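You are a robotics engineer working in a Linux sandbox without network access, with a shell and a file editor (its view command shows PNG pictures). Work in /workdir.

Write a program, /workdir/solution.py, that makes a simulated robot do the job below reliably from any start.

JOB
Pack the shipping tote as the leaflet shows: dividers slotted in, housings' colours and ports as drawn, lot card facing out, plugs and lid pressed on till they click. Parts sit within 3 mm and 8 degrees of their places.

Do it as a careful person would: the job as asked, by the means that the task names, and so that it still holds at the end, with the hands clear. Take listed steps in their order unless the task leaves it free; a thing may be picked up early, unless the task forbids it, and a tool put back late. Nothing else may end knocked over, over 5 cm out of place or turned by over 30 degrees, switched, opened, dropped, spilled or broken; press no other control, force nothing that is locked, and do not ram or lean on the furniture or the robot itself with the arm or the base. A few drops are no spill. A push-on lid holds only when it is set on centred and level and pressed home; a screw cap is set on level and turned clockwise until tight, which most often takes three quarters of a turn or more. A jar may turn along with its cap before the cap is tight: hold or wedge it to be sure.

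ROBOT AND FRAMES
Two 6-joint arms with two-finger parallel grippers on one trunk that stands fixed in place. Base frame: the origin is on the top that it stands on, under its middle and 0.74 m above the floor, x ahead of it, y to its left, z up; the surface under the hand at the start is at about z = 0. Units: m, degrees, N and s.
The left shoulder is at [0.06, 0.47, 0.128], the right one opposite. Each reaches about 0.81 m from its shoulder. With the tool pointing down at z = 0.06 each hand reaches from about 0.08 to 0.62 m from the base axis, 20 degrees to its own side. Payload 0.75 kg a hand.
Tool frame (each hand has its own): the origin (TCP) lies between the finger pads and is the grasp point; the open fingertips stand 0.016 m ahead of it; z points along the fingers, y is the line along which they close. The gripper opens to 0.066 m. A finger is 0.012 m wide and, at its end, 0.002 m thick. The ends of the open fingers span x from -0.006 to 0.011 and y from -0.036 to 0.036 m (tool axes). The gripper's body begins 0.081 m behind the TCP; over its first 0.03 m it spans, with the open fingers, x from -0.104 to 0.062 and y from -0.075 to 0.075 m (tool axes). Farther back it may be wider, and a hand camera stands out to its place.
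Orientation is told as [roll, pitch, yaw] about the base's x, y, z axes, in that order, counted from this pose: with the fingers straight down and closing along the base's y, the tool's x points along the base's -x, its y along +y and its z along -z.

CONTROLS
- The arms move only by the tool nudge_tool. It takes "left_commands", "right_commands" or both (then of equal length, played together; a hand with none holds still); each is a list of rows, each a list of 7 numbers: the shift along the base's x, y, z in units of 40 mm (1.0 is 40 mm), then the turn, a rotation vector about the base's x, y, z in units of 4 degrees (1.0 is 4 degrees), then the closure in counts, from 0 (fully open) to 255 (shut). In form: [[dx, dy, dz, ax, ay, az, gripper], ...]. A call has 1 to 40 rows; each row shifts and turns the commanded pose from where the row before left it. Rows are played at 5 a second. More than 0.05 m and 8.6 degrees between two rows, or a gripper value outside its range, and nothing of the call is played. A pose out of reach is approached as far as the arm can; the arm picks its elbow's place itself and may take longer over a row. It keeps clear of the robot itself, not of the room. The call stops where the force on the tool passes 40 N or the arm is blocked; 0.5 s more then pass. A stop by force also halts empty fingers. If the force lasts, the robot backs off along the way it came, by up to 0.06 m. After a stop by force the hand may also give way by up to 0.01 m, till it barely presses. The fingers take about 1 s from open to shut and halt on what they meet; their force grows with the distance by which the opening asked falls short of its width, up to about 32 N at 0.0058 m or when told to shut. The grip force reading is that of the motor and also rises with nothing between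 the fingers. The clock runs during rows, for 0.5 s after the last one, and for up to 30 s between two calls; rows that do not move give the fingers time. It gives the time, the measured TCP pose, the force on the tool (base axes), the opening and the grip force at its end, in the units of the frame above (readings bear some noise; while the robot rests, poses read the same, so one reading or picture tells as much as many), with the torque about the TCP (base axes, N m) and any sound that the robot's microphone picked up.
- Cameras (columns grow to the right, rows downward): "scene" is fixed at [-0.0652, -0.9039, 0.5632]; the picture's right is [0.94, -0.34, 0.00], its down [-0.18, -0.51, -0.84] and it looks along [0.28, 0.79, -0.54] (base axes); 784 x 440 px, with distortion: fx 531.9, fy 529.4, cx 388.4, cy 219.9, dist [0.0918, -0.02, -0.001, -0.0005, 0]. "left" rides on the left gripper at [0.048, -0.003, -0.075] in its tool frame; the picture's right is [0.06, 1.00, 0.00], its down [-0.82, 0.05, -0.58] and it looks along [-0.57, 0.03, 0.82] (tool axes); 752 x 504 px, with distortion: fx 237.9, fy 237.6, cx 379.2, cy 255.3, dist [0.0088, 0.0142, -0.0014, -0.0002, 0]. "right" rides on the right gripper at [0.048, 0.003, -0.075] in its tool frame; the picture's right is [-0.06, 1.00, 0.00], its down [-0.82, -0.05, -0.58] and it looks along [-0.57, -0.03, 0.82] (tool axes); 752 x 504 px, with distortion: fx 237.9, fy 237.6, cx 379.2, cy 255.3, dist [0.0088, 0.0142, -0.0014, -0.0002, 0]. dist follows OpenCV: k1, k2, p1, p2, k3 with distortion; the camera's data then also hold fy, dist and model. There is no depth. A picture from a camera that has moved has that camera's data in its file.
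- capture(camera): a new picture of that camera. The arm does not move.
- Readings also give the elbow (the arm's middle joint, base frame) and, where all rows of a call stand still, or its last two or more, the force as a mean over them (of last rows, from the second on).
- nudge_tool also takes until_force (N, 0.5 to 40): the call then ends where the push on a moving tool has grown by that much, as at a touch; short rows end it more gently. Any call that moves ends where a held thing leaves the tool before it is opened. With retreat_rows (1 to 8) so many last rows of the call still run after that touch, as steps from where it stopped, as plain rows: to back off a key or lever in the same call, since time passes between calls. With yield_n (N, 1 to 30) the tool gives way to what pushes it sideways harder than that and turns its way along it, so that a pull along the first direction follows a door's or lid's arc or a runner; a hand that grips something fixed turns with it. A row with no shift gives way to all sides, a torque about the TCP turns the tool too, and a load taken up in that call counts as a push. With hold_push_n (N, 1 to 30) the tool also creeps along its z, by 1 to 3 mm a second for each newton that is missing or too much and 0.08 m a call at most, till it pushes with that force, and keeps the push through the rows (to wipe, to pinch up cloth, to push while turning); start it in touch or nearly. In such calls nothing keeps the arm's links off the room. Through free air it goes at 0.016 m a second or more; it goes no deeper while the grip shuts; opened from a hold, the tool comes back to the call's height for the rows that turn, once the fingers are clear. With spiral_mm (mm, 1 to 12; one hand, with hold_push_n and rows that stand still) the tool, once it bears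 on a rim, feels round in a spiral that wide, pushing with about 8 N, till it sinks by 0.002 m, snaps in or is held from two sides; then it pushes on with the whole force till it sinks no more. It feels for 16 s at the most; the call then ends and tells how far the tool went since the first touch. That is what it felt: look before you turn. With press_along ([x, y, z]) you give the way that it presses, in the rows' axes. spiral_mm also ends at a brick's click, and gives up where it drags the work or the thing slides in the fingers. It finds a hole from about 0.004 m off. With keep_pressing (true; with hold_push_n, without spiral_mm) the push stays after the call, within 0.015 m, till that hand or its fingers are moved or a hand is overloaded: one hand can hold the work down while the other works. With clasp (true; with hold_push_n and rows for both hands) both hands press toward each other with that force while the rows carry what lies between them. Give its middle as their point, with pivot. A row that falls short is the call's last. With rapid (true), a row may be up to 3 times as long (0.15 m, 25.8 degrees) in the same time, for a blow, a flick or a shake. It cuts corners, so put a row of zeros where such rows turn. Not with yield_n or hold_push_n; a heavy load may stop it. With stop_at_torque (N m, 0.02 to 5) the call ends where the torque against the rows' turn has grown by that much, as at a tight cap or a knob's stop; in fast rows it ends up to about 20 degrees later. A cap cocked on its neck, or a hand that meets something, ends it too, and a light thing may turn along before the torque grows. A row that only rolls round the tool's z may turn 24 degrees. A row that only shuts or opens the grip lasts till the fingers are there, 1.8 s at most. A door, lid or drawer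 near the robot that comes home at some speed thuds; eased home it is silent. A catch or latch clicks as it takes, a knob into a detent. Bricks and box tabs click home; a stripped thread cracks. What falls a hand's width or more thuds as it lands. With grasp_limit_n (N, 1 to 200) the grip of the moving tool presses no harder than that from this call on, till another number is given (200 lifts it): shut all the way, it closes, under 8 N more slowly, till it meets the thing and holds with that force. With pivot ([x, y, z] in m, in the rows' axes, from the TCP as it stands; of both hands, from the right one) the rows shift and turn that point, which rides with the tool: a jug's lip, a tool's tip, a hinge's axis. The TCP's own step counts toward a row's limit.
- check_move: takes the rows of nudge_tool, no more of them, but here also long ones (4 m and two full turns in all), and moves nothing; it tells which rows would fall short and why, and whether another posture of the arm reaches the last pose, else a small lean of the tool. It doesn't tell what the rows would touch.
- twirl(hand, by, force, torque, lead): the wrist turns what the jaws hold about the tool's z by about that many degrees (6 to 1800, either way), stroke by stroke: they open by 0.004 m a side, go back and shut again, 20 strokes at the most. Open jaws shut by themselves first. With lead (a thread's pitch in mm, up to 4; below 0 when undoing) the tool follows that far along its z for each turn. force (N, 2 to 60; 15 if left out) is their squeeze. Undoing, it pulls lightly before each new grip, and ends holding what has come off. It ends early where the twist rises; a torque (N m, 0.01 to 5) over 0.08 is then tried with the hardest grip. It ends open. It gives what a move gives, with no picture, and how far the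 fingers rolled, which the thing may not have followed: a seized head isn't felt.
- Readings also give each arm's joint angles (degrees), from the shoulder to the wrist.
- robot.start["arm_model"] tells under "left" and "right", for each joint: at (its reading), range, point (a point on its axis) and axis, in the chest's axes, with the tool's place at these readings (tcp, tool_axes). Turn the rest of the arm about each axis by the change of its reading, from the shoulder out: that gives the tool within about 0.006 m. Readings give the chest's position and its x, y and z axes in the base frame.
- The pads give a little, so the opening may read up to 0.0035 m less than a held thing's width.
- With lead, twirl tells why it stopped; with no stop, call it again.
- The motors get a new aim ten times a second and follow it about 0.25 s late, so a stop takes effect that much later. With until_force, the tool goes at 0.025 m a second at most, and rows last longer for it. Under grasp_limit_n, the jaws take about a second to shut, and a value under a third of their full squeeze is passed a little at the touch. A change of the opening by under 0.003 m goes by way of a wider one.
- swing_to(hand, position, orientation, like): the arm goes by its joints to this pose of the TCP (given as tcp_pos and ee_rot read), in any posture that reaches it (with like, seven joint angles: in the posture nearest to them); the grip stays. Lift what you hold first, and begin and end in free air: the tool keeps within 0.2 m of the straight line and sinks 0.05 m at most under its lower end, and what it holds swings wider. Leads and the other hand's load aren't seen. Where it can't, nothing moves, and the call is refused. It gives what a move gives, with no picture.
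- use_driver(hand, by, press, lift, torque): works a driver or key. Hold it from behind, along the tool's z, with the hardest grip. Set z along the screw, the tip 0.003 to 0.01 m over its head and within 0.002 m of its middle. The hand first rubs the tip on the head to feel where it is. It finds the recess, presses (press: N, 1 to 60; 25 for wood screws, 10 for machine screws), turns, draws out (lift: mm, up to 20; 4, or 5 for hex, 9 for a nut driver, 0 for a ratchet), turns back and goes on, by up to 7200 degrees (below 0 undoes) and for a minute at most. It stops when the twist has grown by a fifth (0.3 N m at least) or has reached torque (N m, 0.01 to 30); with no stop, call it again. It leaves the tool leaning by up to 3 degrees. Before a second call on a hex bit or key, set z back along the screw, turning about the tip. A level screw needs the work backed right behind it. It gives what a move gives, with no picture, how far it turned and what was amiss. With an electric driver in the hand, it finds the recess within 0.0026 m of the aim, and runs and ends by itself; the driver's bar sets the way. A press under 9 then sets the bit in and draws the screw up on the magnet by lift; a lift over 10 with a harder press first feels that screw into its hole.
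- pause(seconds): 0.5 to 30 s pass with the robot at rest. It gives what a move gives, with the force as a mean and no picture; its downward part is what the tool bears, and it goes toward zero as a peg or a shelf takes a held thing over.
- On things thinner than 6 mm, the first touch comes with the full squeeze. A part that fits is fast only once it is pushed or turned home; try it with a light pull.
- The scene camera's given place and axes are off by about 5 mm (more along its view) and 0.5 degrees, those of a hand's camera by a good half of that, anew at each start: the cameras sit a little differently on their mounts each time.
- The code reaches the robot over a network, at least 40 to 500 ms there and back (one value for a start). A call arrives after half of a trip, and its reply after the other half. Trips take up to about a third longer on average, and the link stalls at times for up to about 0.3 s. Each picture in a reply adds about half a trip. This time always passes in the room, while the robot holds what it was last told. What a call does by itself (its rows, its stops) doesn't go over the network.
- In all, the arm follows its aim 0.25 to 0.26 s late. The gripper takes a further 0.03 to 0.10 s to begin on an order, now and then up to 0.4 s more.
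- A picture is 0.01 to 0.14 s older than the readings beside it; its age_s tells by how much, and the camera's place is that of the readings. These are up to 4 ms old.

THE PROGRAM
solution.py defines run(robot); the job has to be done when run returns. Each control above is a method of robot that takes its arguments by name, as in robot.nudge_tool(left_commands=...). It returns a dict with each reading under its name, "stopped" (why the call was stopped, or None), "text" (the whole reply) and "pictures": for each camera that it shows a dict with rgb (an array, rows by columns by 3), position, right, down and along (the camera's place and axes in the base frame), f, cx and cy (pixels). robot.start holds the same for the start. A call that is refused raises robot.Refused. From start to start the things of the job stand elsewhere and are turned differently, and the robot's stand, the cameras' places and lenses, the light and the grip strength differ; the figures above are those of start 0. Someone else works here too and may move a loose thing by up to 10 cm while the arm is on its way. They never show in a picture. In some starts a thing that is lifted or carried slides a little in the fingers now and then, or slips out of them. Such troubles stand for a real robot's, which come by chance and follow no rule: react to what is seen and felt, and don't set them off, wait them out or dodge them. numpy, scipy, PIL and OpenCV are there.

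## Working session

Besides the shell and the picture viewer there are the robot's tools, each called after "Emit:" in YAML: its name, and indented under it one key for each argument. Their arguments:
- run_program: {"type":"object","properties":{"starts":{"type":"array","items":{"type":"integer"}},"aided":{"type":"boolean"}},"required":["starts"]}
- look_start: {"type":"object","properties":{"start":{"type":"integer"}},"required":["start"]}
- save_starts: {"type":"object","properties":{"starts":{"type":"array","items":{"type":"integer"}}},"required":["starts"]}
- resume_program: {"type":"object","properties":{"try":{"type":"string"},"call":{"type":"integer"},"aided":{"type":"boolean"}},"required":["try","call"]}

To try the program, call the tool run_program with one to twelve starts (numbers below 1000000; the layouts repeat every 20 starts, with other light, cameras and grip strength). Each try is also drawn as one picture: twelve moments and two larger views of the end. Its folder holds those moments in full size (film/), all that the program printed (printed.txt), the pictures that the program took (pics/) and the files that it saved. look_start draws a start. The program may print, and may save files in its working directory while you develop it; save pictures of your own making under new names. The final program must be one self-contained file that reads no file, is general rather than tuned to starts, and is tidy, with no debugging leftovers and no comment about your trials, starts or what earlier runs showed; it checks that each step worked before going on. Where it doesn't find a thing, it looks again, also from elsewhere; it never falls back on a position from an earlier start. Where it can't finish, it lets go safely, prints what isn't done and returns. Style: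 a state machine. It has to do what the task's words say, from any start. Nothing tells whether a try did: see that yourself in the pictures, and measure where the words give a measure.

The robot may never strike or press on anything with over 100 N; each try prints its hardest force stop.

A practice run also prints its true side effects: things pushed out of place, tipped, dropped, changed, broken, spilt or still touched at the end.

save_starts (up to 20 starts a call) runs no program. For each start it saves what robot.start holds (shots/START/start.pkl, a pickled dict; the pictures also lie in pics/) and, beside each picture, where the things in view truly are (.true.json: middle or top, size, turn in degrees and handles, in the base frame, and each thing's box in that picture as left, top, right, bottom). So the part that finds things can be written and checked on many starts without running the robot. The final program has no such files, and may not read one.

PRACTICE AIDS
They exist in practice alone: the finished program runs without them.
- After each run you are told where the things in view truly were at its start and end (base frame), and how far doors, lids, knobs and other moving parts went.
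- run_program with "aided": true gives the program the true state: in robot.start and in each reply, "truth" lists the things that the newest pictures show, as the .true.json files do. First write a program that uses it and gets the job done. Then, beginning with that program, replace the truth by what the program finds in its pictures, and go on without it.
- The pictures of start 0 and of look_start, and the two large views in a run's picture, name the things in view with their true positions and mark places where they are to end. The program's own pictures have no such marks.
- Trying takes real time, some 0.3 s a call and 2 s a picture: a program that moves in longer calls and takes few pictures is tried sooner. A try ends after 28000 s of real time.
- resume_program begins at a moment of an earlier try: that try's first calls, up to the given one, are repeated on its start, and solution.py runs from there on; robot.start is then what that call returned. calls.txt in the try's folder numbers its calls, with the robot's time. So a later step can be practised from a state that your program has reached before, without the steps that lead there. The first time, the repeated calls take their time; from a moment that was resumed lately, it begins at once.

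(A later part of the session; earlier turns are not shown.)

```bash
cd /workdir && cat src/30_vision.py src/40_calibration.py src/50_arm.py
```

```text
# -------------------------------------------------------------------- vision

OPPONENT = np.float32([[0.3, 0.59, 0.11], [0.7, -0.7, 0], [0.35, 0.35, -0.7]]).T


@dataclass
class Fit:
    """A shape found in a picture, with the share and number of edge points that agree.

    Weakest is that share among the points that place it along its worst axis.
    """
    pose: np.ndarray
    covariance: np.ndarray
    share: float = 0.0
    count: int = 0
    weakest: float = 0.0

    def good(self, share=0.55, count=12):
        return self.share >= share and self.count >= count and self.weakest >= 0.7 * share


def rectangle(points):
    """The pose, length and width of the smallest rectangle on the table under points."""
    (x, y), sides, angle = cv2.minAreaRect(np.float32(points[:, :2] / MM))
    yaw = (angle + 90 * (sides[1] > sides[0])) * DEG
    return standing(x * MM, y * MM, yaw), max(sides) * MM, min(sides) * MM


class View:
    """A picture of a hand camera, with its colours classed and the camera's pose."""

    def __init__(self, picture, pose, table_colour=None):
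        self.focal = np.array([picture["f"], picture.get("fy", picture["f"])])
        self.centre = np.array([picture["cx"], picture["cy"]])
        self.distortion = np.array(picture.get("dist", np.zeros(5)), float)
        self.pose = pose
        rgb = np.asarray(picture["rgb"], np.float32)
        self.size = np.array(rgb.shape[1::-1])
        self.free = np.ones(rgb.shape[:2], np.uint8)
        self.blue = rgb[..., 2]
        self.image = cv2.GaussianBlur(rgb, (0, 0), 0.6) @ OPPONENT
        self.table_colour = (125, 143, 117) if table_colour is None else table_colour
        self.classes = self._classify(cv2.GaussianBlur(rgb, (0, 0), 0.9) + 4)

    def _classify(self, rgb):
        """Colour classes as bits, with the table's green as the white balance."""
        red, blue = np.log(rgb[..., 0] / rgb[..., 1]), np.log(rgb[..., 2] / rgb[..., 1])
        table = (abs(red + 0.15) < 0.1) & (abs(blue + 0.22) < 0.11) & (rgb[..., 1] > 70)
        if table.mean() > 0.03:
            self.table_colour = np.median(rgb[table][::7], axis=0)
        red -= np.log(self.table_colour[0] / self.table_colour[1]) + 0.15
        blue -= np.log(self.table_colour[2] / self.table_colour[1]) + 0.22
        light = rgb.max(axis=2) / self.table_colour[1]
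        lit = light > 0.22
        table = (red + blue < -0.24) & (abs(red + 0.15) < 0.15) & (blue < -0.1) & lit
        neutral = ((abs(red) < 0.19) & (abs(blue + 0.04) < 0.21) | ~lit) & ~table
        tests = {
            TABLE: table,
            NEUTRAL: neutral,
            WHITE: neutral & (red - blue > 0.06) & (light > 0.5),
            RED: (red > 0.4) & (blue < 0.02) & (blue > -0.2 - 0.3 * red) & lit,
            ORANGE: (red > 0.41) & (blue < -0.6) & (blue < -0.2 - 0.5 * red) & lit,
            PURPLE: (red > 0.0) & (blue > 0.2) & lit,
            YELLOW: (abs(red - 0.25) < 0.16) & (blue < -0.62) & lit,
            BLUE: (red < -0.17) & (blue > 0.2) & lit,
            WOOD: (abs(red - 0.25) < 0.2) & (abs(blue + 0.4) < 0.22) & lit,
            DARK: light < 0.55,
            GREEN: (red < -0.35) & (blue < 0) & lit,
        }
        classes = np.full(light.shape, ANY, np.uint16)
        for bit, test in tests.items():
            classes[test] |= bit
        return classes

    @property
    def eye(self):
        return self.pose[:3, 3]

    def project(self, points):
        """Pixels of points in the base frame; far outside if they are out of sight."""
        seen = (points - self.eye) @ self.pose[:3, :3]
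        flat = seen[..., :2] / np.maximum(seen[..., 2:], 0.002)
        x, y = np.clip(flat[..., 0], -2, 2), np.clip(flat[..., 1], -2, 2)
        k1, k2, p1, p2, k3 = self.distortion
        r = np.minimum(x * x + y * y, 4)
        skew = np.stack([2 * p1 * x * y + p2 * (r + 2 * x * x),
                         p1 * (r + 2 * y * y) + 2 * p2 * x * y], axis=-1)
        radial = 1 + r * (k1 + r * (k2 + r * k3))
        return (flat * radial[..., None] + skew) * self.focal + self.centre

    def rays(self, pixels):
        flat = (np.array(pixels, float).reshape(-1, 1, 2) - self.centre) / self.focal
        flat = cv2.undistortPoints(flat, np.eye(3), self.distortion).reshape(-1, 2)
        return unit(np.c_[flat, np.ones(len(flat))]) @ self.pose[:3, :3].T

    def locate(self, pixels, height):
        """Where the rays through pixels come down to a height."""
        rays = self.rays(pixels)
        return self.eye + rays * ((height - self.eye[2]) / np.minimum(rays[:, 2], -1e-3))[:, None]

    def cover(self, points, margin=4):
        """Marks the convex hull of points in the base frame as hidden."""
        if ((points - self.eye) @ self.pose[:3, 2]).max() > 0.01:
            hull = cv2.convexHull(np.clip(self.project(points), -9000, 9000).astype(np.int32))
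            cv2.fillConvexPoly(self.free, hull, 0)
            cv2.polylines(self.free, [hull], True, 0, 2 * margin)

    def _at(self, image, pixels):
        index = np.clip(np.rint(pixels), 0, self.size - 1).astype(int)
        return image[index[..., 1], index[..., 0]]

    def shows(self, pixels, border=4):
        inside = ((pixels > border) & (pixels < self.size - 1 - border)).all(-1)
        return inside & (self._at(self.free, pixels) > 0)

    def share(self, points, colour):
        """The share of the points in sight that have a colour; 0 if few are in sight."""
        pixels = self.project(points)
        shown = self.shows(pixels)
        if shown.mean() < 0.25:
            return 0.0
        return float((self._at(self.classes, pixels[shown]) & colour > 0).mean())

    def contrast(self, mark, pose):
        """How plainly a mark shows, from -1 to 1; None if it would not be in sight."""
        pixels = self.project(apply(pose, np.stack([mark.dark, mark.light])))
        shown = self.shows(pixels)
        if (unit(apply(inverse(pose), self.eye) - mark.dark[0]) @ mark.normal < 0.25
                or shown.mean(1).min() < 0.5):
            return None
        dark, light = (self._at(self.blue, pixels) * shown).sum(1) / shown.sum(1)
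        return (light - dark) / (light + dark + 10)

    def blobs(self, colour, least, opened=1, closed=1):
        """The pixels of each patch of a colour, with threads and gaps of so many pixels gone."""
        mask = (self.classes & colour > 0).astype(np.uint8) & self.free
        for kind, size in ((cv2.MORPH_CLOSE, closed), (cv2.MORPH_OPEN, opened)):
            mask = cv2.morphologyEx(mask, kind, np.ones((size, size), np.uint8))
        count, labels, stats, _ = cv2.connectedComponentsWithStats(mask)
        for label in range(1, count):
            left, top, width, height, area = stats[label]
            if area >= least:
                inside = labels[top:top + height, left:left + width] == label
                yield np.argwhere(inside)[:, ::-1] + (left, top)

    def footprint(self, pixels, height):
        """The pose, length and width of the rectangle round a patch that lies at a height."""
        outline = cv2.convexHull(pixels.astype(np.int32))[:, 0]
        return rectangle(self.locate(outline, height))

    def overlap(self, pixels, points):
        """How well, from 0 to 1, the hull of a patch and that of points cover each other."""
        square = np.array(list(product((-2, 2), repeat=2)))
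        a, b = (cv2.convexHull((p[:, None] + square).reshape(-1, 2).astype(np.float32))
                for p in (pixels, np.clip(self.project(points), -9000, 9000)))
        both = max(cv2.intersectConvexConvex(a, b)[0], 0)
        return both / (cv2.contourArea(a) + cv2.contourArea(b) - both)

    def search(self, block, colour, pose, covariance, rim=0.006, rounds=7):
        """The pose near a guess at which a block's outline best encloses a colour."""
        votes = np.where(self.classes & colour > 0, 1.0, -1.0) * self.free
        sums = np.pad(np.cumsum(votes, axis=1), ((1, 1), (1, 0)))
        random = np.random.default_rng(0)
        root = np.linalg.cholesky(covariance + 1e-12 * np.eye(6))
        draws = random.normal(size=(500, 6))
        for _ in range(rounds):
            poses = pose @ motion(draws @ root.T)
            inside = self._enclosed(sums, block, 0, poses)
            score = 1.7 * inside - 0.7 * self._enclosed(sums, block, rim, poses)
            score -= 0.002 * abs(score).max() * (draws ** 2).sum(1)
            best = draws[np.argsort(-score)[:20]]
            scatter = np.linalg.cholesky(np.cov(best.T) + 1e-5 * np.eye(6))
            parents = best[random.integers(8, size=150)]
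            draws = np.vstack([best[:4], parents + random.normal(size=(150, 6)) @ scatter.T * 0.8])
        return pose @ motion(root @ best[0])

    def _enclosed(self, sums, block, grown, poses):
        """Sums the votes within a block's outline for many poses, along that outline."""
        start, end, face, side = (np.array(part) for part in zip(*block.borders()))
        start, end = (p + grown * np.sign(p - block.middle) * (1, 1, 0) for p in (start, end))
        rotations, origins = poses[:, :3, :3], poses[:, :3, 3]
        toward = np.einsum("kji,kj->ki", rotations, self.eye - origins)[:, None] - start
        sense = 1.0 * ((toward * side).sum(-1) > 0) - ((toward * face).sum(-1) > 0)
        which, border = np.nonzero(sense)
        points = np.linspace(start, end, 13, axis=1)[border] @ rotations[which].transpose(0, 2, 1)
        pixels = self.project(points + origins[which, None])
        rows = np.clip(pixels[..., 1], 0, self.size[1] - 1)
        middle = (pixels[:, 1:] + pixels[:, :-1]) / 2 + (0.5, 1)
        index = np.rint(np.clip(middle, 0, self.size + (0, 1))).astype(int)
        parts = (sums[index[..., 1], index[..., 0]] * np.diff(rows)).sum(1)
        return np.bincount(which, parts * sense[which, border], len(poses))

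    def _visible(self, edges, pose, screens):
        """The edge points in sight, about 5 pixels apart, and the way out at each."""
        toward = apply(inverse(pose), self.eye) - edges["at"]
        distance = length(toward)
        keep = np.arange(len(edges)) % np.clip(np.rint(distance / 0.05), 1, 4) == 0
        edges, toward, distance = edges[keep], toward[keep], distance[keep]
        facing = np.einsum("nfi,ni->nf", edges["face"], toward) / distance[:, None]
        breadth = facing * edges["depth"] * self.focal[0] / distance[:, None]
        plain, away = breadth > 1.8, (facing < 0) | (breadth < 0.3) & (edges["depth"] > 0)
        outline = plain.any(1) & away.any(1) & ~edges["painted"]
        crease = plain.all(1) & (edges["lighter"] != 0) & ~edges["painted"]
        face, side = edges["face"][:, 0], edges["face"][:, 1]
        outward = side + face * (1.0 * outline - crease)[:, None]
        edges["not_outer"][crease] = 0
        edges["lighter"][outline & (edges["not_outer"] > 0)] = 0
        points = apply(pose, edges["at"])
        keep = outline | crease | edges["painted"] & (facing[:, 0] > 0.2)
        keep &= self.shows(self.project(points))
        for place, block in screens:
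            into = inverse(pose if place is None else place)
            keep[keep] = ~block.hides(apply(into, points[keep]), apply(into, self.eye), 1.2 * MM)
        return edges[keep], outward[keep]

    def _match(self, edges, pixels, normals, reach):
        """How far along its normal each edge point is seen, and whether it is seen."""
        pace = 0.5 if reach.max() < 8 else 1.0
        steps = np.arange(-np.ceil(reach.max()) - 3, np.ceil(reach.max()) + 3.1, pace)
        grid = pixels[:, None] + steps[:, None] * normals[:, None]
        along = normals[:, None, ::-1] * (1.3, -1.3)
        colours = sum(cv2.remap(self.image, (grid + k * along).astype(np.float32), None,
                                cv2.INTER_CUBIC, borderMode=cv2.BORDER_REPLICATE)
                      for k in (-1, 0, 1)) / 3
        slope = np.gradient(colours, pace, axis=1)
        lighter = edges["lighter"][:, None]
        strength = np.where(lighter == 0, length(slope), -lighter * slope[..., 0])
        classes, gap = self._at(self.classes, grid), int(2 / pace)
        inner = np.roll(classes & edges["inner"][:, None] > 0, gap // 2, axis=1)
        inner |= np.roll(inner, gap // 2, axis=1) | np.roll(inner, gap, axis=1)
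        outer = np.roll(classes & edges["not_outer"][:, None] == 0, -gap, axis=1)
        before, after = np.roll(strength, 1, axis=1), np.roll(strength, -1, axis=1)
        peaks = (strength >= before) & (strength > after) & (strength > 2.2) & inner
        peaks &= (abs(steps) <= reach[:, None]) & self.shows(grid, 2)
        score = (peaks * strength / (abs(strength) + 8) * (0.3 + outer)
                 * np.exp(-(steps / reach[:, None]) ** 2))
        at = np.arange(len(edges)), score.argmax(1)
        bulge = np.minimum(before[at] - 2 * strength[at] + after[at], -1e-6)
        between = np.clip(0.5 * (before[at] - after[at]) / bulge, -1, 1)
        return steps[at[1]] + pace * between, score[at] > 0

    def fit(self, edges, guess, covariance, screens=(), start=None, reach=12.0):
        """The pose at which edges lie on those of the picture, given a guess's covariance.

        Screens are (pose, block) pairs that may hide edges; those with no pose
        belong to the thing itself. Reach is how far to seek, in pixels.
        """
        pose = guess if start is None else start
        prior = np.linalg.inv(covariance)
        for limit in [r for r in (reach, reach * 0.7, reach * 0.45, reach * 0.3) if r > 3] + [3, 2.2]:
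            seen, outward = self._visible(edges, pose, screens)
            if len(seen) < 5:
                return Fit(pose, covariance)
            at = seen["at"]
            pixels = self.project(apply(pose, at))
            rates = np.stack([self.project(apply(pose, at + 1e-5 * axis)) - pixels
                              for axis in np.eye(3)], axis=-1) / 1e-5
            normals = unit(np.einsum("nij,nj->ni", rates, seen["run"]))[:, ::-1] * (1, -1)
            normals *= np.sign(np.einsum("ni,nij,nj->n", normals, rates, outward))[:, None]
            pull = np.einsum("ni,nij->nj", normals, rates)
            slopes = np.c_[pull, np.cross(at, pull)]
            doubt = np.sqrt(((slopes @ covariance) * slopes).sum(1))
            gaps, found = self._match(seen, pixels, normals, np.minimum(2.2 + 3 * doubt, limit))
            drawn, step = as_step(inverse(guess) @ pose), np.zeros(6)
            trust = 1 / (0.3 ** 2 * (1.5 + found.sum() / 40))
            for scale in np.linspace(limit / 2, limit / 4.5, 6):
                weights = trust * found / (1 + ((gaps - slopes @ step) / scale) ** 2) ** 2
                information = prior + slopes.T @ (weights[:, None] * slopes)
                step = np.linalg.solve(information, slopes.T @ (weights * gaps) - prior @ drawn)
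            pose = pose @ motion(step)
        agree = found & (abs(gaps - slopes @ step) < 1.1)
        says = unit(pull) ** 2
        weakest = ((agree @ says + 5) / (says.sum(0) + 5)).min()
        return Fit(pose, np.linalg.inv(information), agree.mean(), int(agree.sum()), weakest)


# --------------------------------------------------------------- calibration

class Calibration:
    """A Kalman filter over both arms' errors and the tote's pose.

    An arm's errors are its joints' offsets and sag, the place and lean of its foot, the
    seat of its hand, and a rest for each joint that changes as the arm moves.
    """
    DOUBT = np.r_[np.array([1.5, 0.7, 0.7, 3.5, 2.5, 2.5, 0.6, 0.6]) * DEG,
                  np.array([3.5, 3.5, 1.5]) * MM, np.array([0.25, 0.25, 0.01]) * DEG,
                  np.full(3, 0.7 * MM), np.full(3, 0.25 * DEG),
                  np.array([0.05, 0.06, 0.08, 0.15, 0.15, 0.12]) * DEG]
    SIZE = len(DOUBT)

    def __init__(self, shoulders):
        self.shoulders = shoulders
        self.slots = {name: slice(6 + k * self.SIZE, 6 + (k + 1) * self.SIZE)
                      for k, name in enumerate(shoulders)}
        self.errors = np.zeros(6 + 2 * self.SIZE)
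        self.covariance = np.diag(np.r_[np.zeros(6), self.DOUBT, self.DOUBT] ** 2)
        self.postures = {}
        self.tote = None

    def _parts(self, name, q, errors=None):
        """The true pose of an arm's foot, its joints' offsets and the seat of its hand."""
        e = self.errors[self.slots[name]] if errors is None else errors
        upper, fore = np.sin(q[1] + ELBOW_OFFSET), np.sin(q[1] + q[2])
        sag = [0, e[6] * (0.6 * upper + 0.4 * fore - 0.7), e[7] * (fore - 1), 0, 0, 0]
        foot, seat = motion([e[8:14], e[14:20]])
        return shift(*self.shoulders[name]) @ foot, e[:6] + sag + e[20:], seat

    def tool(self, name, q, errors=None):
        """Where the tool truly is at these joint readings."""
        foot, offsets, seat = self._parts(name, q, errors)
        return foot @ forward((0, 0, 0), q + offsets) @ seat

    def posture(self, name, pose):
        """What the joints read when the tool truly is at this pose."""
        foot, offsets, seat = self._parts(name, backward(self.shoulders[name], pose))
        return backward(np.zeros(3), inverse(foot) @ pose @ inverse(seat)) - offsets

    def _slopes(self, name, q, pose):
        """How a thing at this pose seems to move, in its own axes, with each error."""
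        errors, tool = self.errors[self.slots[name]], self.tool(name, q)
        rates = [as_step(inverse(tool) @ self.tool(name, q, errors + 1e-6 * one)) / 1e-6
                 for one in np.eye(self.SIZE)]
        slopes = np.zeros((6, len(self.errors)))
        slopes[:, self.slots[name]] = -adjoint(inverse(pose) @ tool) @ np.transpose(rates)
        return slopes

    def doubt(self, name, q, pose):
        """The covariance that the arm's errors add to a thing seen at this pose."""
        slopes = self._slopes(name, q, pose)
        return slopes @ self.covariance @ slopes.T

    def arm_moved(self, name, q):
        """Forgets the changing rest of the errors, the more the farther the arm went."""
        way = length((q - self.postures.get(name, q)) * (1, 1, 1, 1, 1, 0.3))
        kept = np.exp(-way / (40 * DEG) - 0.01)
        rest = np.arange(self.slots[name].stop - 6, self.slots[name].stop)
        self.errors[rest] *= kept
        self.covariance[rest] *= kept
        self.covariance[:, rest] *= kept
        self.covariance[rest, rest] += (1 - kept ** 2) * self.DOUBT[-6:] ** 2
        self.postures[name] = q

    def tote_touched(self):
        self.covariance[:6, :6] += spread((3, 3, 0), (0, 0, 1.5))

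    def tote_doubt(self, name, q):
        """How the tote's pose as seen by a hand hangs on the errors, and its covariance."""
        slopes = self._slopes(name, q, self.tote)
        slopes[:, :6] = np.eye(6)
        return slopes, slopes @ self.covariance @ slopes.T + spread(0.03, 0.02)

    def learn(self, slopes, moved, doubt, fit):
        self.covariance[:6, :6] += moved
        gain = self.covariance @ slopes.T @ np.linalg.inv(doubt)
        self.errors += gain @ as_step(inverse(self.tote) @ fit.pose)
        self.covariance -= gain @ (doubt - fit.covariance) @ gain.T
        self.covariance = (self.covariance + self.covariance.T) / 2
        self.tote = self.tote @ motion(self.errors[:6])
        self.errors[:6] = 0



# ---------------------------------------------------------------------- arms

SHOULDERS = {"left": np.array([0.06, 0.47, 0.128]), "right": np.array([0.06, -0.47, 0.128])}
WIDEST = 0.066


class Trouble(Exception):
    """A move or a check went wrong, so the step has to be taken up anew."""


@dataclass(eq=False)
class Load(Thing):
    """A part in the hand: its pose in tool axes, that pose's covariance and the opening."""
    doubt: np.ndarray = None
    width: float = 0.0


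def camera_pose(picture):
    return frame(np.c_[picture["right"], picture["down"], picture["along"]], picture["position"])


class Arm:
    """Moves one arm by its joints and makes up for their friction.

    A joint stays put until its command is PLAY ahead of it; its slack, from -1 to 1,
    tells how much of that play is taken up, and on which side.
    """
    LOW = np.array([-170, -100, 21, -150, 8, -172]) * DEG
    HIGH = np.array([170, 68, 172, 150, 123, 172]) * DEG
    PLAY = np.array([0.15, 0.72, 0.27, 0.13, 0.15, 0.12]) * DEG
    STIFFNESS = np.array([43, 265, 227, 78, 37, 10])
    SAG = np.array([0, 0, 0.3, 0, 0, 0]) * DEG

    def __init__(self, robot, name, calibration):
        self.robot, self.name, self.calibration = robot, name, calibration
        self.shoulder = SHOULDERS[name]
        self.clicks = 0
        self._read(robot.start)
        self.aim = self.q - self.SAG
        self.asked_opening = WIDEST
        picture = robot.start["pictures"][name]
        self.given_mount = inverse(forward(self.shoulder, self.q)) @ camera_pose(picture)
        self.mount = self.given_mount
        self.held = None

    def _read(self, reply):
        angles = Rotation.from_euler("xyz", reply[f"{self.name}_ee_rot"], degrees=True)
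        pose = frame(angles.as_matrix(), reply[f"{self.name}_tcp_pos"]) @ DOWNWARD
        self.q = backward(self.shoulder, pose)
        self.opening = reply[f"{self.name}_width"]
        self.force = np.array(reply[f"{self.name}_wrist_force"])
        self.clicks += any(sound in reply.get("text", "") for sound in ("click", "snap"))

    @property
    def tool(self):
        return self.calibration.tool(self.name, self.q)

    @property
    def lost_load(self):
        return self.held is not None and self.opening < 0.45 * self.held.width

    def posture(self, pose):
        return self.calibration.posture(self.name, pose)

    def allows(self, q):
        return bool((q > self.LOW).all() and (q < self.HIGH).all())

    def _play(self, aims, **options):
        """Takes the command through these postures; tells why it stopped, if it did."""
        closure = float(np.clip(255 * (1 - self.asked_opening / WIDEST), 0, 255))
        rows = []
        for aim in aims:
            step = difference(forward(self.shoulder, aim), forward(self.shoulder, self.aim))
            count = int(max(length(step[:3]) / 0.049, length(step[3:]) / (8.5 * DEG))) + 1
            rows += [np.r_[step[:3] / 0.04 / count, step[3:] / (4 * DEG) / count,
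                           closure].tolist()] * count
            self.aim = aim
        for first in range(0, len(rows), 40):
            commands = {f"{self.name}_commands": rows[first:first + 40]}
            try:
                reply = self.robot.nudge_tool(**commands, **options)
            except self.robot.Refused as refusal:
                self.aim = self.q - self.SAG
                raise Trouble(f"the {self.name} arm refused a move: {refusal}") from refusal
            self._read(reply)
            if reply["stopped"]:
                self.aim = self.q - self.SAG
            if self.lost_load:
                raise Trouble(f"the {self.held.shape.name} slipped out of the fingers")
            if reply["stopped"]:
                return reply["stopped"]
        return None

    def _paced(self, postures, speed):
        """A posture for each row along a way, slower at its ends."""
        way = np.vstack([self.q] + [np.linspace(a, b, 5)[1:]
                                    for a, b in zip([self.q] + postures, postures)])
        poses = [forward(self.shoulder, q) for q in way]
        steps = np.array([difference(b, a) for a, b in zip(poses, poses[1:])])
        rows = np.maximum(length(steps[:, :3]) * 5 / speed, length(steps[:, 3:]) / (7.5 * DEG))
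        done = np.r_[0, np.cumsum(rows + 1e-9)]
        shares = np.cumsum([0.4] + [1] * int(done[-1] + 0.2) + [0.4])
        return np.array([np.interp(shares / shares[-1] * done[-1], done, joint)
                         for joint in way.T]).T

    def follow(self, postures, speed=0.2):
        """Moves freely through postures, given as the joints are to read."""
        slack = np.clip((self.aim + self.SAG - self.q) / self.PLAY, -1, 1)
        start, last, aims = self.q, self.q, []
        for q in self._paced(list(postures), speed):
            slack = np.clip(slack + (q - last) / (0.04 * DEG), -1, 1)
            aims.append(q - self.SAG + slack * self.PLAY)
            last = q
        stopped = self._play(aims + aims[-1:])
        if stopped:
            raise Trouble(f"the {self.name} arm was stopped: {stopped}")
        stuck = (self.q - start) * slack < 0.04 * DEG
        slack[stuck] = np.clip((self.aim + self.SAG - self.q) / self.PLAY, -1, 1)[stuck]
        self.aim = self.q - self.SAG + slack * self.PLAY
        if length((forward(self.shoulder, self.q) - forward(self.shoulder, last))[:3, 3]) > 0.03:
            raise Trouble(f"the {self.name} arm fell short")

    def line(self, start, goal):
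        """Postures along the straight way between two poses."""
        step = difference(goal, start)
        shares = np.linspace(0, 1, int(length(step[:3]) / 0.02) + 2)[1:]
        return [np.clip(self.posture(shift(*step[:3] * s) @ turned_about(
            start, start[:3, 3], step[3:] * s)), self.LOW, self.HIGH) for s in shares]

    def move(self, goal, speed=0.1):
        self.follow(self.line(self.tool, goal), speed)

    def miss(self, goal, point):
        """How far a point of the tool has yet to go, and the tool to turn."""
        return difference(goal @ shift(*point), self.tool @ shift(*point))

    def _nudged(self, goal, point, height):
        """A posture that brings a point of the tool to its goal, if need be by a slight lean.

        The heavy joints move in jerks, so they stay as they are while the wrist can
        make up for them and the point is within that height of its goal.
        """
        miss = self.miss(goal, point)
        wrist = self.miss(goal, (0, 0, -HAND))
        out = unit(self.tool[:2, 3] - self.shoulder[:2])
        stretch = abs(wrist[:2] @ out) > 3 * MM
        swing = abs(wrist[:2] @ (-out[1], out[0])) > 3 * MM
        free = np.array([swing, stretch or abs(miss[2]) > height, stretch, True, True, True])
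        weights = np.array([1, 1, free[1], 0.01, 0.01, 0.2])
        rates = jacobian(self.shoulder, backward(self.shoulder, self.tool), point)[:, free]
        q = self.q.copy()
        q[free] += 0.75 * np.linalg.lstsq(weights[:, None] * rates, weights * miss, rcond=None)[0]
        return np.clip(np.where(abs(q - self.q) > 0.035 * DEG, q, self.q), self.LOW, self.HIGH)

    def settle(self, goal, point=(0, 0, 0), across=0.8 * MM, height=1.5 * MM, twist=DEG, tries=6):
        """Works a point of the tool to its goal, within these tolerances."""
        for _ in range(tries):
            miss = self.miss(goal, point)
            if (length(miss[:2]) < across and abs(miss[2]) < height and abs(miss[5]) < twist
                    and length(miss[3:5]) < 1.5 * DEG):
                return
            self.follow([self._nudged(goal, point, height)], 0.025)

    def grip(self, opening):
        self.asked_opening = opening
        self._play([self.aim] * 2)

    def dipped(self, q, depth):
        """The posture that is so much lower by the shoulder joint alone."""
        return q - np.eye(6)[1] * depth / jacobian(self.shoulder, q)[2, 1]

    def dip(self, depth):
        """Goes down a little by one joint, so that the others' friction has no say."""
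        self.follow([self.dipped(self.q, depth)], 0.02)

    def press(self, newtons, **options):
        """Creeps down until the tool pushes with this force."""
        self._play([self.aim] * 6, hold_push_n=newtons, press_along=[0, 0, -1], **options)
        self.aim = self.q - self.SAG

    def ease(self, newtons):
        """Takes back the lead of the command that a push has left."""
        rest = self.aim
        self.aim = rest - newtons * jacobian(self.shoulder, self.q)[2] / self.STIFFNESS
        self._play([rest])
```

```bash
cd /workdir && cat src/60_recognition.py src/70_scene.py
```

```text
# --------------------------------------------------------------- recognition

WOOD_HEIGHT, SLOT_FLOOR, PLUG_STEM = 0.015, 0.005, 0.006


def on_table(pose, mm, degrees, height=1.5, lean=0.3):
    """The covariance, in a thing's own axes, for a thing that may slide on the table."""
    into = adjoint(frame(pose[:3, :3].T))
    return into @ spread((mm, mm, height), (lean, lean, degrees)) @ into.T


def in_workspace(point):
    return -0.06 < point[0] < 0.72 and abs(point[1]) < 0.68


def match(view, thing, covariance, screens=(), search=True):
    """Fits a thing near its supposed pose, first by its outline if that is asked for."""
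    shape = thing.shape
    start = view.search(shape.body, shape.colour, thing.pose, covariance) if search else None
    screens = [(None, solid) for solid in shape.solids] + list(screens)
    return view.fit(shape.edges, thing.pose, covariance, screens, start, reach=8)


def best_match(view, thing, covariance, screens):
    """The fit from the supposed pose or, if that is poor, a better one by the outline."""
    fit = match(view, thing, covariance, screens, search=False)
    if fit.good(0.85):
        return fit
    return max(fit, match(view, thing, covariance, screens), key=lambda f: f.share + f.weakest)


def faced(view, thing):
    """A box turned so that its mark is where the picture shows it."""
    mark, middle = thing.shape.mark, thing.shape.body.middle
    if mark is None:
        return thing
    turns = (np.eye(4), turn_z(np.pi), turn_x(np.pi), turn_y(np.pi))
    poses = [thing.pose @ shift(*middle) @ turn @ shift(*-middle) for turn in turns]
    contrasts = [view.contrast(mark, pose) for pose in poses]
    best = max((c for c in contrasts if c is not None), default=None)
    if best is None or 0.08 <= best <= 0.13:
        return replace(thing, unsure=True)
    return Thing(thing.shape, poses[contrasts.index(best if best > 0.1 else None)])


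def guesses(view, pixels, shape, wood):
    """The ways in which a thing of this shape could lie under a patch."""
    for turn in shape.rests:
        lying = Thing(shape, shape.resting(np.eye(4), turn))
        place, _, _ = view.footprint(pixels, lying.middle[2] + 2 * MM)
        if lying.upright and any(block.distance(apply(inverse(pose), place[:3, 3])) <= 0
                                 for pose, block in wood):
            foot = (SLOT_FLOOR if shape.colour & WHITE
                    else WOOD_HEIGHT - PLUG_STEM * (shape is PLUG))
            place = raised(view.footprint(pixels, lying.middle[2] + foot + 2 * MM)[0], foot)
        if shape is PLUG:
            headings = [0] if abs(turn[2, 2]) > 0.9 else [0, np.pi]
        else:
            headings = [0, np.pi / 2] if shape.mark is not None and shape is not CARD else [0]
        for yaw in headings:
            yield lying.within(place @ turn_z(yaw))


def recognise(view, pixels, shapes, wood):
    """The thing that best explains a patch, if any does."""
    rough = [(view.overlap(pixels, guess.corners), guess)
             for shape in shapes for guess in guesses(view, pixels, shape, wood)]
    least = max(0.3, 0.7 * max(overlap for overlap, _ in rough))
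    best, best_score = None, 1.1
    for guess in (guess for overlap, guess in rough if overlap > least):
        size = guess.shape.body.half[0] / MM
        fit = match(view, guess, on_table(guess.pose, 2 + size / 25, min(200 / size, 8)), wood)
        thing = faced(view, Thing(guess.shape, fit.pose))
        score = view.overlap(pixels, thing.corners) + 0.7 * fit.share + 0.08 * thing.upright
        if thing.shape.mark is not None:
            score += 0.3 * (view.contrast(thing.shape.mark, thing.pose) or 0)
        if score > best_score:
            best, best_score = thing, score
    if best is not None and not best.upright and length(best.middle - view.eye) > 0.29:
        best.unsure = True
    return best


def whole(view, pixels):
    """Whether a patch lies clear of the picture's border and of what covers it."""
    outline = cv2.convexHull(pixels.astype(np.int32))
    return bool(view.shows(outline + np.array(list(product((-2, 2), repeat=2))), 1).all())


def parts_in(view, shapes, wood):
    """Each patch of these shapes' colours: the shapes, its place and the thing, if it is one."""
    plates = [shape for shape in shapes if shape.colour & WHITE]
    groups = [([s], s.colour) for s in shapes if s not in plates] + [(plates, WHITE | GREEN)]
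    for group, colour in groups:
        for pixels in view.blobs(colour, 25, closed=3) if group else ():
            middle = view.locate(pixels.mean(0), 0.015)[0]
            if in_workspace(middle):
                plain = length(middle - view.eye) < 0.5 and (LID in group or whole(view, pixels))
                yield group, middle, recognise(view, pixels, group, wood) if plain else None


def sightlines(view, pixels, colour, solids):
    """Rays through and round a patch: their ways, how far each is free, and its vote."""
    inside = np.zeros(view.free.shape, np.uint8)
    inside[pixels[:, 1], pixels[:, 0]] = 1
    band = int(np.sqrt(len(pixels)))
    around = cv2.dilate(inside, np.ones((band, band), np.uint8)) & view.free
    chosen = np.argwhere(inside | around & (view.classes & colour == 0))
    chosen = np.random.default_rng(0).permutation(chosen)[:700]
    ways = view.rays(chosen[:, ::-1])
    free = -view.eye[2] / np.minimum(ways[:, 2], -1e-3)
    for pose, solid in solids:
        enter, leave = solid.crossing(apply(inverse(pose), view.eye), ways @ pose[:3, :3], 0)
        free = np.where((0 < enter) & (enter < leave), np.minimum(free, enter), free)
    on = inside[tuple(chosen.T)] > 0
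    return view.eye, ways, np.where(on, 1.0, free), (2.0 * on - 1) / on.sum()


def likeness(shape, poses, bundles, solids):
    """How well, up to 1, each pose meets the sightlines' votes and keeps out of solids."""
    rotations, origins = poses[:, :3, :3], poses[:, None, :3, 3]
    score = 0.0
    for eye, ways, free, votes in bundles:
        crossings = [solid.crossing((eye - origins) @ rotations, ways @ rotations, 0)
                     for solid in shape.solids]
        score += np.any([(enter < leave) & (enter < free) for enter, leave in crossings], 0) @ votes
    points = shape.body.skeleton() @ rotations.transpose(0, 2, 1) + origins
    depth = np.min([points[..., 2]] + [solid.distance(apply(inverse(pose), points))
                                       for pose, solid in solids], axis=(0, 2))
    return score / len(bundles) + 20 * np.minimum(depth + MM, 0)


def posed(shape, sightings, solids):
    """The thing, lying anyhow, that makes these patches in these views; None if none does."""
    ways = [(view.eye, view.rays(pixels.mean(0))[0]) for view, pixels in sightings]
    across = [(eye, np.eye(3) - np.outer(way, way)) for eye, way in ways]
    middle = np.linalg.solve(sum(a for _, a in across), sum(a @ eye for eye, a in across))
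    bundles = [sightlines(view, pixels, shape.colour, solids) for view, pixels in sightings]
    size = length(shape.body.half)
    solids = [(pose, solid) for pose, solid in solids
              if solid.distance(apply(inverse(pose), middle)) < size + 0.02]
    random, centred = np.random.default_rng(0), shift(*-shape.body.middle)
    poses = motion(np.c_[middle + random.normal(size=(1200, 3)) * size / 12,
                         Rotation.random(1200, random).as_rotvec()])
    scores = np.concatenate([likeness(shape, some @ centred, bundles, solids)
                             for some in np.split(poses, 6)])
    poses = poses[np.argsort(-scores)[:10]]
    for scale in np.geomspace(1, 0.04, 24):
        steps = random.normal(size=(10, 24, 6)) * scale * np.r_[[size / 8] * 3, 0.5, 0.25, 0.25]
        steps[:, 0] = 0
        tried = poses[:, None] @ motion(steps.reshape(-1, 6)).reshape(10, 24, 4, 4)
        scores = likeness(shape, tried.reshape(-1, 4, 4) @ centred, bundles, solids).reshape(10, 24)
        poses = tried[np.arange(10), scores.argmax(1)]
    if scores.max() < 0.6:
        return None
    thing = Thing(shape, poses[scores.max(1).argmax()] @ centred)
    if shape.mark is None:
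        return thing
    options = [faced(view, thing) for view, _ in sightings]
    return max(options, key=lambda option: sum(
        (view.contrast(shape.mark, option.pose) or 0.1) for view, _ in sightings) - option.unsure)


def wood_in(view):
    """The wooden rack and board, as far as a picture shows them."""
    patches = list(view.blobs(WOOD, 60, opened=5))
    if not patches:
        return
    cell, corner = 0.004, np.array([-0.2, -0.8])
    cells = (view.locate(np.vstack(patches)[::2], WOOD_HEIGHT * 0.8)[:, :2] - corner) / cell
    ground = np.zeros((400, 400), np.uint8)
    ground[tuple(np.clip(np.rint(cells), 0, 399).astype(int).T)] = 1
    ground = cv2.morphologyEx(ground, cv2.MORPH_CLOSE, np.ones((9, 9), np.uint8))
    count, labels = cv2.connectedComponents(ground)
    for label in range(1, count):
        pose, long, wide = rectangle(np.argwhere(labels == label) * cell + corner)
        if 0.04 < wide and long < 0.2 and in_workspace(pose[:3, 3]):
            x, y = long / 2 / MM, wide / 2 / MM
            yield Thing(obstacle("wood", Block((-x, x), (-y, y), (0, WOOD_HEIGHT / MM))), pose)


def totes_in(view):
    """The places of grey patches that are about as large as the tote."""
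    for pixels in view.blobs(NEUTRAL, 2500, opened=13, closed=3):
        pose, long, wide = view.footprint(pixels, 0.04)
        if 0.14 < long < 0.36 and 0.09 < wide < 0.26 and in_workspace(pose[:3, 3]):
            yield from (pose, pose @ turn_z(np.pi / 2))


def holder_side(view, pose):
    """The tote's pose, turned so that its card holder is on the yellow; None if unclear."""
    top = patch((-33, 33), (-85, -71), (20, 20))
    poses = [pose, pose @ turn_z(np.pi)]
    shares = [view.share(apply(turned, top), YELLOW) for turned in poses]
    return poses[np.argmax(shares)] if max(shares) > 0.15 + min(shares) else None


def leaflet_in(view, near):
    guess = near @ LEAFLET_LEAN
    covariance = on_table(guess, 70, 5, 3, 0.5)
    start = view.search(LEAFLET.body, WHITE, guess, covariance, rim=0.02, rounds=9)
    fit = view.fit(LEAFLET.edges, guess, covariance, start=start)
    return Thing(LEAFLET, fit.pose) if fit.good(0.6, 60) else None

# --------------------------------------------------------------------- scene

def robot_solids():
    """The arms' feet and the camera pole between them."""
    solids = [(np.eye(4), Drum(52, (0, 100))), (np.eye(4), Block((-200, 15), (-25, 25), (0, 500)))]
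    for x, y, _ in SHOULDERS.values():
        solids += [(shift(x, y), Drum(105, (0, 20))), (shift(x, y), Drum(72, (0, 165)))]
    return solids


def nearby(solids, point, radius):
    return [(inverse(pose), solid) for pose, solid in solids
            if solid.distance(apply(inverse(pose), point)) < radius]


def clearance(points, near):
    return min((solid.distance(apply(into, points)).min() for into, solid in near), default=1.0)


class Scene:
    """What is known of the table: loose parts, fixtures, the tote and what is in it."""

    def __init__(self, robot):
        self.robot = robot
        self.calibration = Calibration(SHOULDERS)
        self.arms = [Arm(robot, name, self.calibration) for name in SHOULDERS]
        self.table_colours = {}
        self.loose, self.wood, self.packed = [], [], []
        self.leads = []
        self.leaflet = None

    @property
    def tote(self):
        return self.calibration.tote

    def other(self, arm):
        return self.arms[arm is self.arms[0]]

    def wood_solids(self):
        return [solid for thing in self.wood for solid in thing.solids]

    def tote_solids(self, but=None):
        if self.tote is None:
            return []
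        things = [Thing(TOTE, np.eye(4))] + [thing for thing in self.packed if thing is not but]
        return [solid for thing in things for solid in thing.within(self.tote).solids]

    def obstacles(self, but=None):
        things = self.wood + self.loose
        if self.leaflet:
            things += [self.leaflet, Thing(WALL, shift(self.leaflet.pose[0, 3]))]
        return ROBOT_SOLIDS + self.tote_solids(but) + [
            solid for thing in things if thing is not but for solid in thing.solids]

    def capture(self, arm):
        """A new picture, whose camera pose also brings the arm's readings up to date."""
        picture = self.robot.capture(camera=arm.name)["pictures"][arm.name]
        arm.q = backward(arm.shoulder, camera_pose(picture) @ inverse(arm.given_mount))
        self.calibration.arm_moved(arm.name, arm.q)
        view = View(picture, arm.tool @ arm.mount, self.table_colours.get(arm.name))
        self.table_colours[arm.name] = view.table_colour
        return view

    def calibrate_camera(self, arm):
        """Finds where a camera sits on its hand from how the open fingers look."""
        view = self.capture(arm)
        view.pose = np.eye(4)
        into = adjoint(arm.given_mount)
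        fit = view.fit(finger_edges(arm.opening), inverse(arm.given_mount),
                       into @ spread(2.5, 0.2) @ into.T, reach=25)
        if fit.good(0.8):
            arm.mount = inverse(fit.pose)
        return fit.good(0.8)

    def look(self, arm):
        view = self.capture(arm)
        for hull in finger_hulls(arm.opening + 4 * MM * bool(arm.held)):
            view.cover(apply(arm.tool, hull))
        return view

    def screens(self, arm, loads=True):
        """What the hands put between an arm's camera and the table."""
        other = self.other(arm)
        half = other.opening / 2 / MM
        fingers = [Block((-10, 14), (-half - 12, half + 12), (-10, 17)),
                   Block((-30, 26), (-half - 26, half + 26), (-81, -10))]
        held = [hand.held.within(hand.tool) for hand in self.arms if hand.held and loads]
        return ([(other.tool, solid) for solid in HAND_SOLIDS + fingers]
                + [solid for thing in held for solid in thing.solids])

    def track_tote(self, arm, view, mm=0.1, degrees=0.05, least=0.7):
        """Fits the tote, which may have moved so much, and learns from it if it fits."""
        slopes, doubt = self.calibration.tote_doubt(arm.name, arm.q)
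        moved = spread((mm, mm, 0), (0, 0, degrees))
        doubt = doubt + moved
        screens = [(None, solid) for solid in TOTE.solids] + self.screens(arm)
        screens += [solid for thing in self.packed if thing.shape in (CARD, LID)
                    for solid in thing.within(self.tote).solids]
        starts = [None]
        if np.trace(doubt[:3, :3]) > (6 * MM) ** 2:
            filled = NEUTRAL | (PURPLE | ORANGE | RED | WOOD) * bool(self.packed)
            starts = [view.search(TOTE.body, filled, self.tote, doubt, rim)
                      for rim in (0.008, 0.02)] + starts
        fit = max((view.fit(TOTE.edges, self.tote, doubt, screens, start) for start in starts),
                  key=lambda fit: fit.share * min(fit.count, 100))
        if not fit.good(least, 40):
            return False
        self.calibration.learn(slopes, moved, doubt, fit)
        view.pose = arm.tool @ arm.mount
        return True

    def follow_tote(self, arm, view):
        """Tracks the tote, allowing for ever larger moves; tells if it was found."""
        return any(self.track_tote(arm, view, *allowance)
                   for allowance in ((0.1, 0.05, 0.7), (6, 3, 0.75), (40, 12, 0.85)))

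    def find_tote(self, arm, view):
        """Seeks the tote anywhere in a picture."""
        for guess in totes_in(view):
            doubt = self.calibration.doubt(arm.name, arm.q, guess) + on_table(guess, 20, 12, 0, 0)
            fit = match(view, Thing(TOTE, guess), doubt, self.screens(arm))
            pose = holder_side(view, fit.pose) if fit.good(0.5, 60) else None
            if pose is not None:
                self.calibration.tote = standing(*pose[:2, 3], heading(pose))
                if self.track_tote(arm, view, 15, 4, 0.8):
                    return True
        return False

    def notice(self, view, shapes=PARTS):
        """Takes in the loose parts that a picture shows, and forgets those that are gone."""
        view.cover(self.leaflet.corners)
        view.cover(apply(self.tote, TOTE.body.corners), 1)
        for thing in list(self.loose):
            inside = (thing.corners + thing.middle) / 2
            if (view.shows(view.project(thing.corners)).all()
                    and view.share(inside, thing.shape.colour) == 0):
                self.forget(thing)
            elif thing.unsure and thing.upright:
                self.remember(faced(view, thing))
        for group, middle, thing in parts_in(view, shapes, self.wood_solids()):
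            if thing is None:
                self.leads.append((group, middle))
            else:
                self.remember(thing)

    def notice_wood(self, view):
        view.cover(self.leaflet.corners)
        for wood in wood_in(view):
            same = [old for old in self.wood if length(old.middle - wood.middle) < 0.09]
            best = max(same + [wood], key=lambda thing: np.prod(thing.shape.body.half))
            self.wood = [old for old in self.wood if old not in same] + [best]

    def stray_patch(self, view, shape, spot, radius):
        """The largest patch of a shape's colour near a spot that no known thing explains."""
        view.cover(self.leaflet.corners)
        for thing in self.loose + [thing.within(self.tote) for thing in self.packed]:
            if thing.shape.colour & shape.colour:
                view.cover(thing.corners, 2)
        patches = [pixels for pixels in view.blobs(shape.colour, 40, opened=3, closed=3)
                   if length(view.locate(pixels.mean(0), 0.025)[0, :2] - spot[:2]) < radius]
        return max(patches, key=len, default=None)

    def remember(self, thing):
        same = [old for old in self.loose if length((old.middle - thing.middle)[:2]) < 0.014]
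        if not (thing.unsure and any(old.shape is thing.shape for old in same)):
            self.loose = [old for old in self.loose if old not in same] + [thing]

    def forget(self, thing):
        self.loose = [old for old in self.loose if old is not thing]


ROBOT_SOLIDS = robot_solids()
```

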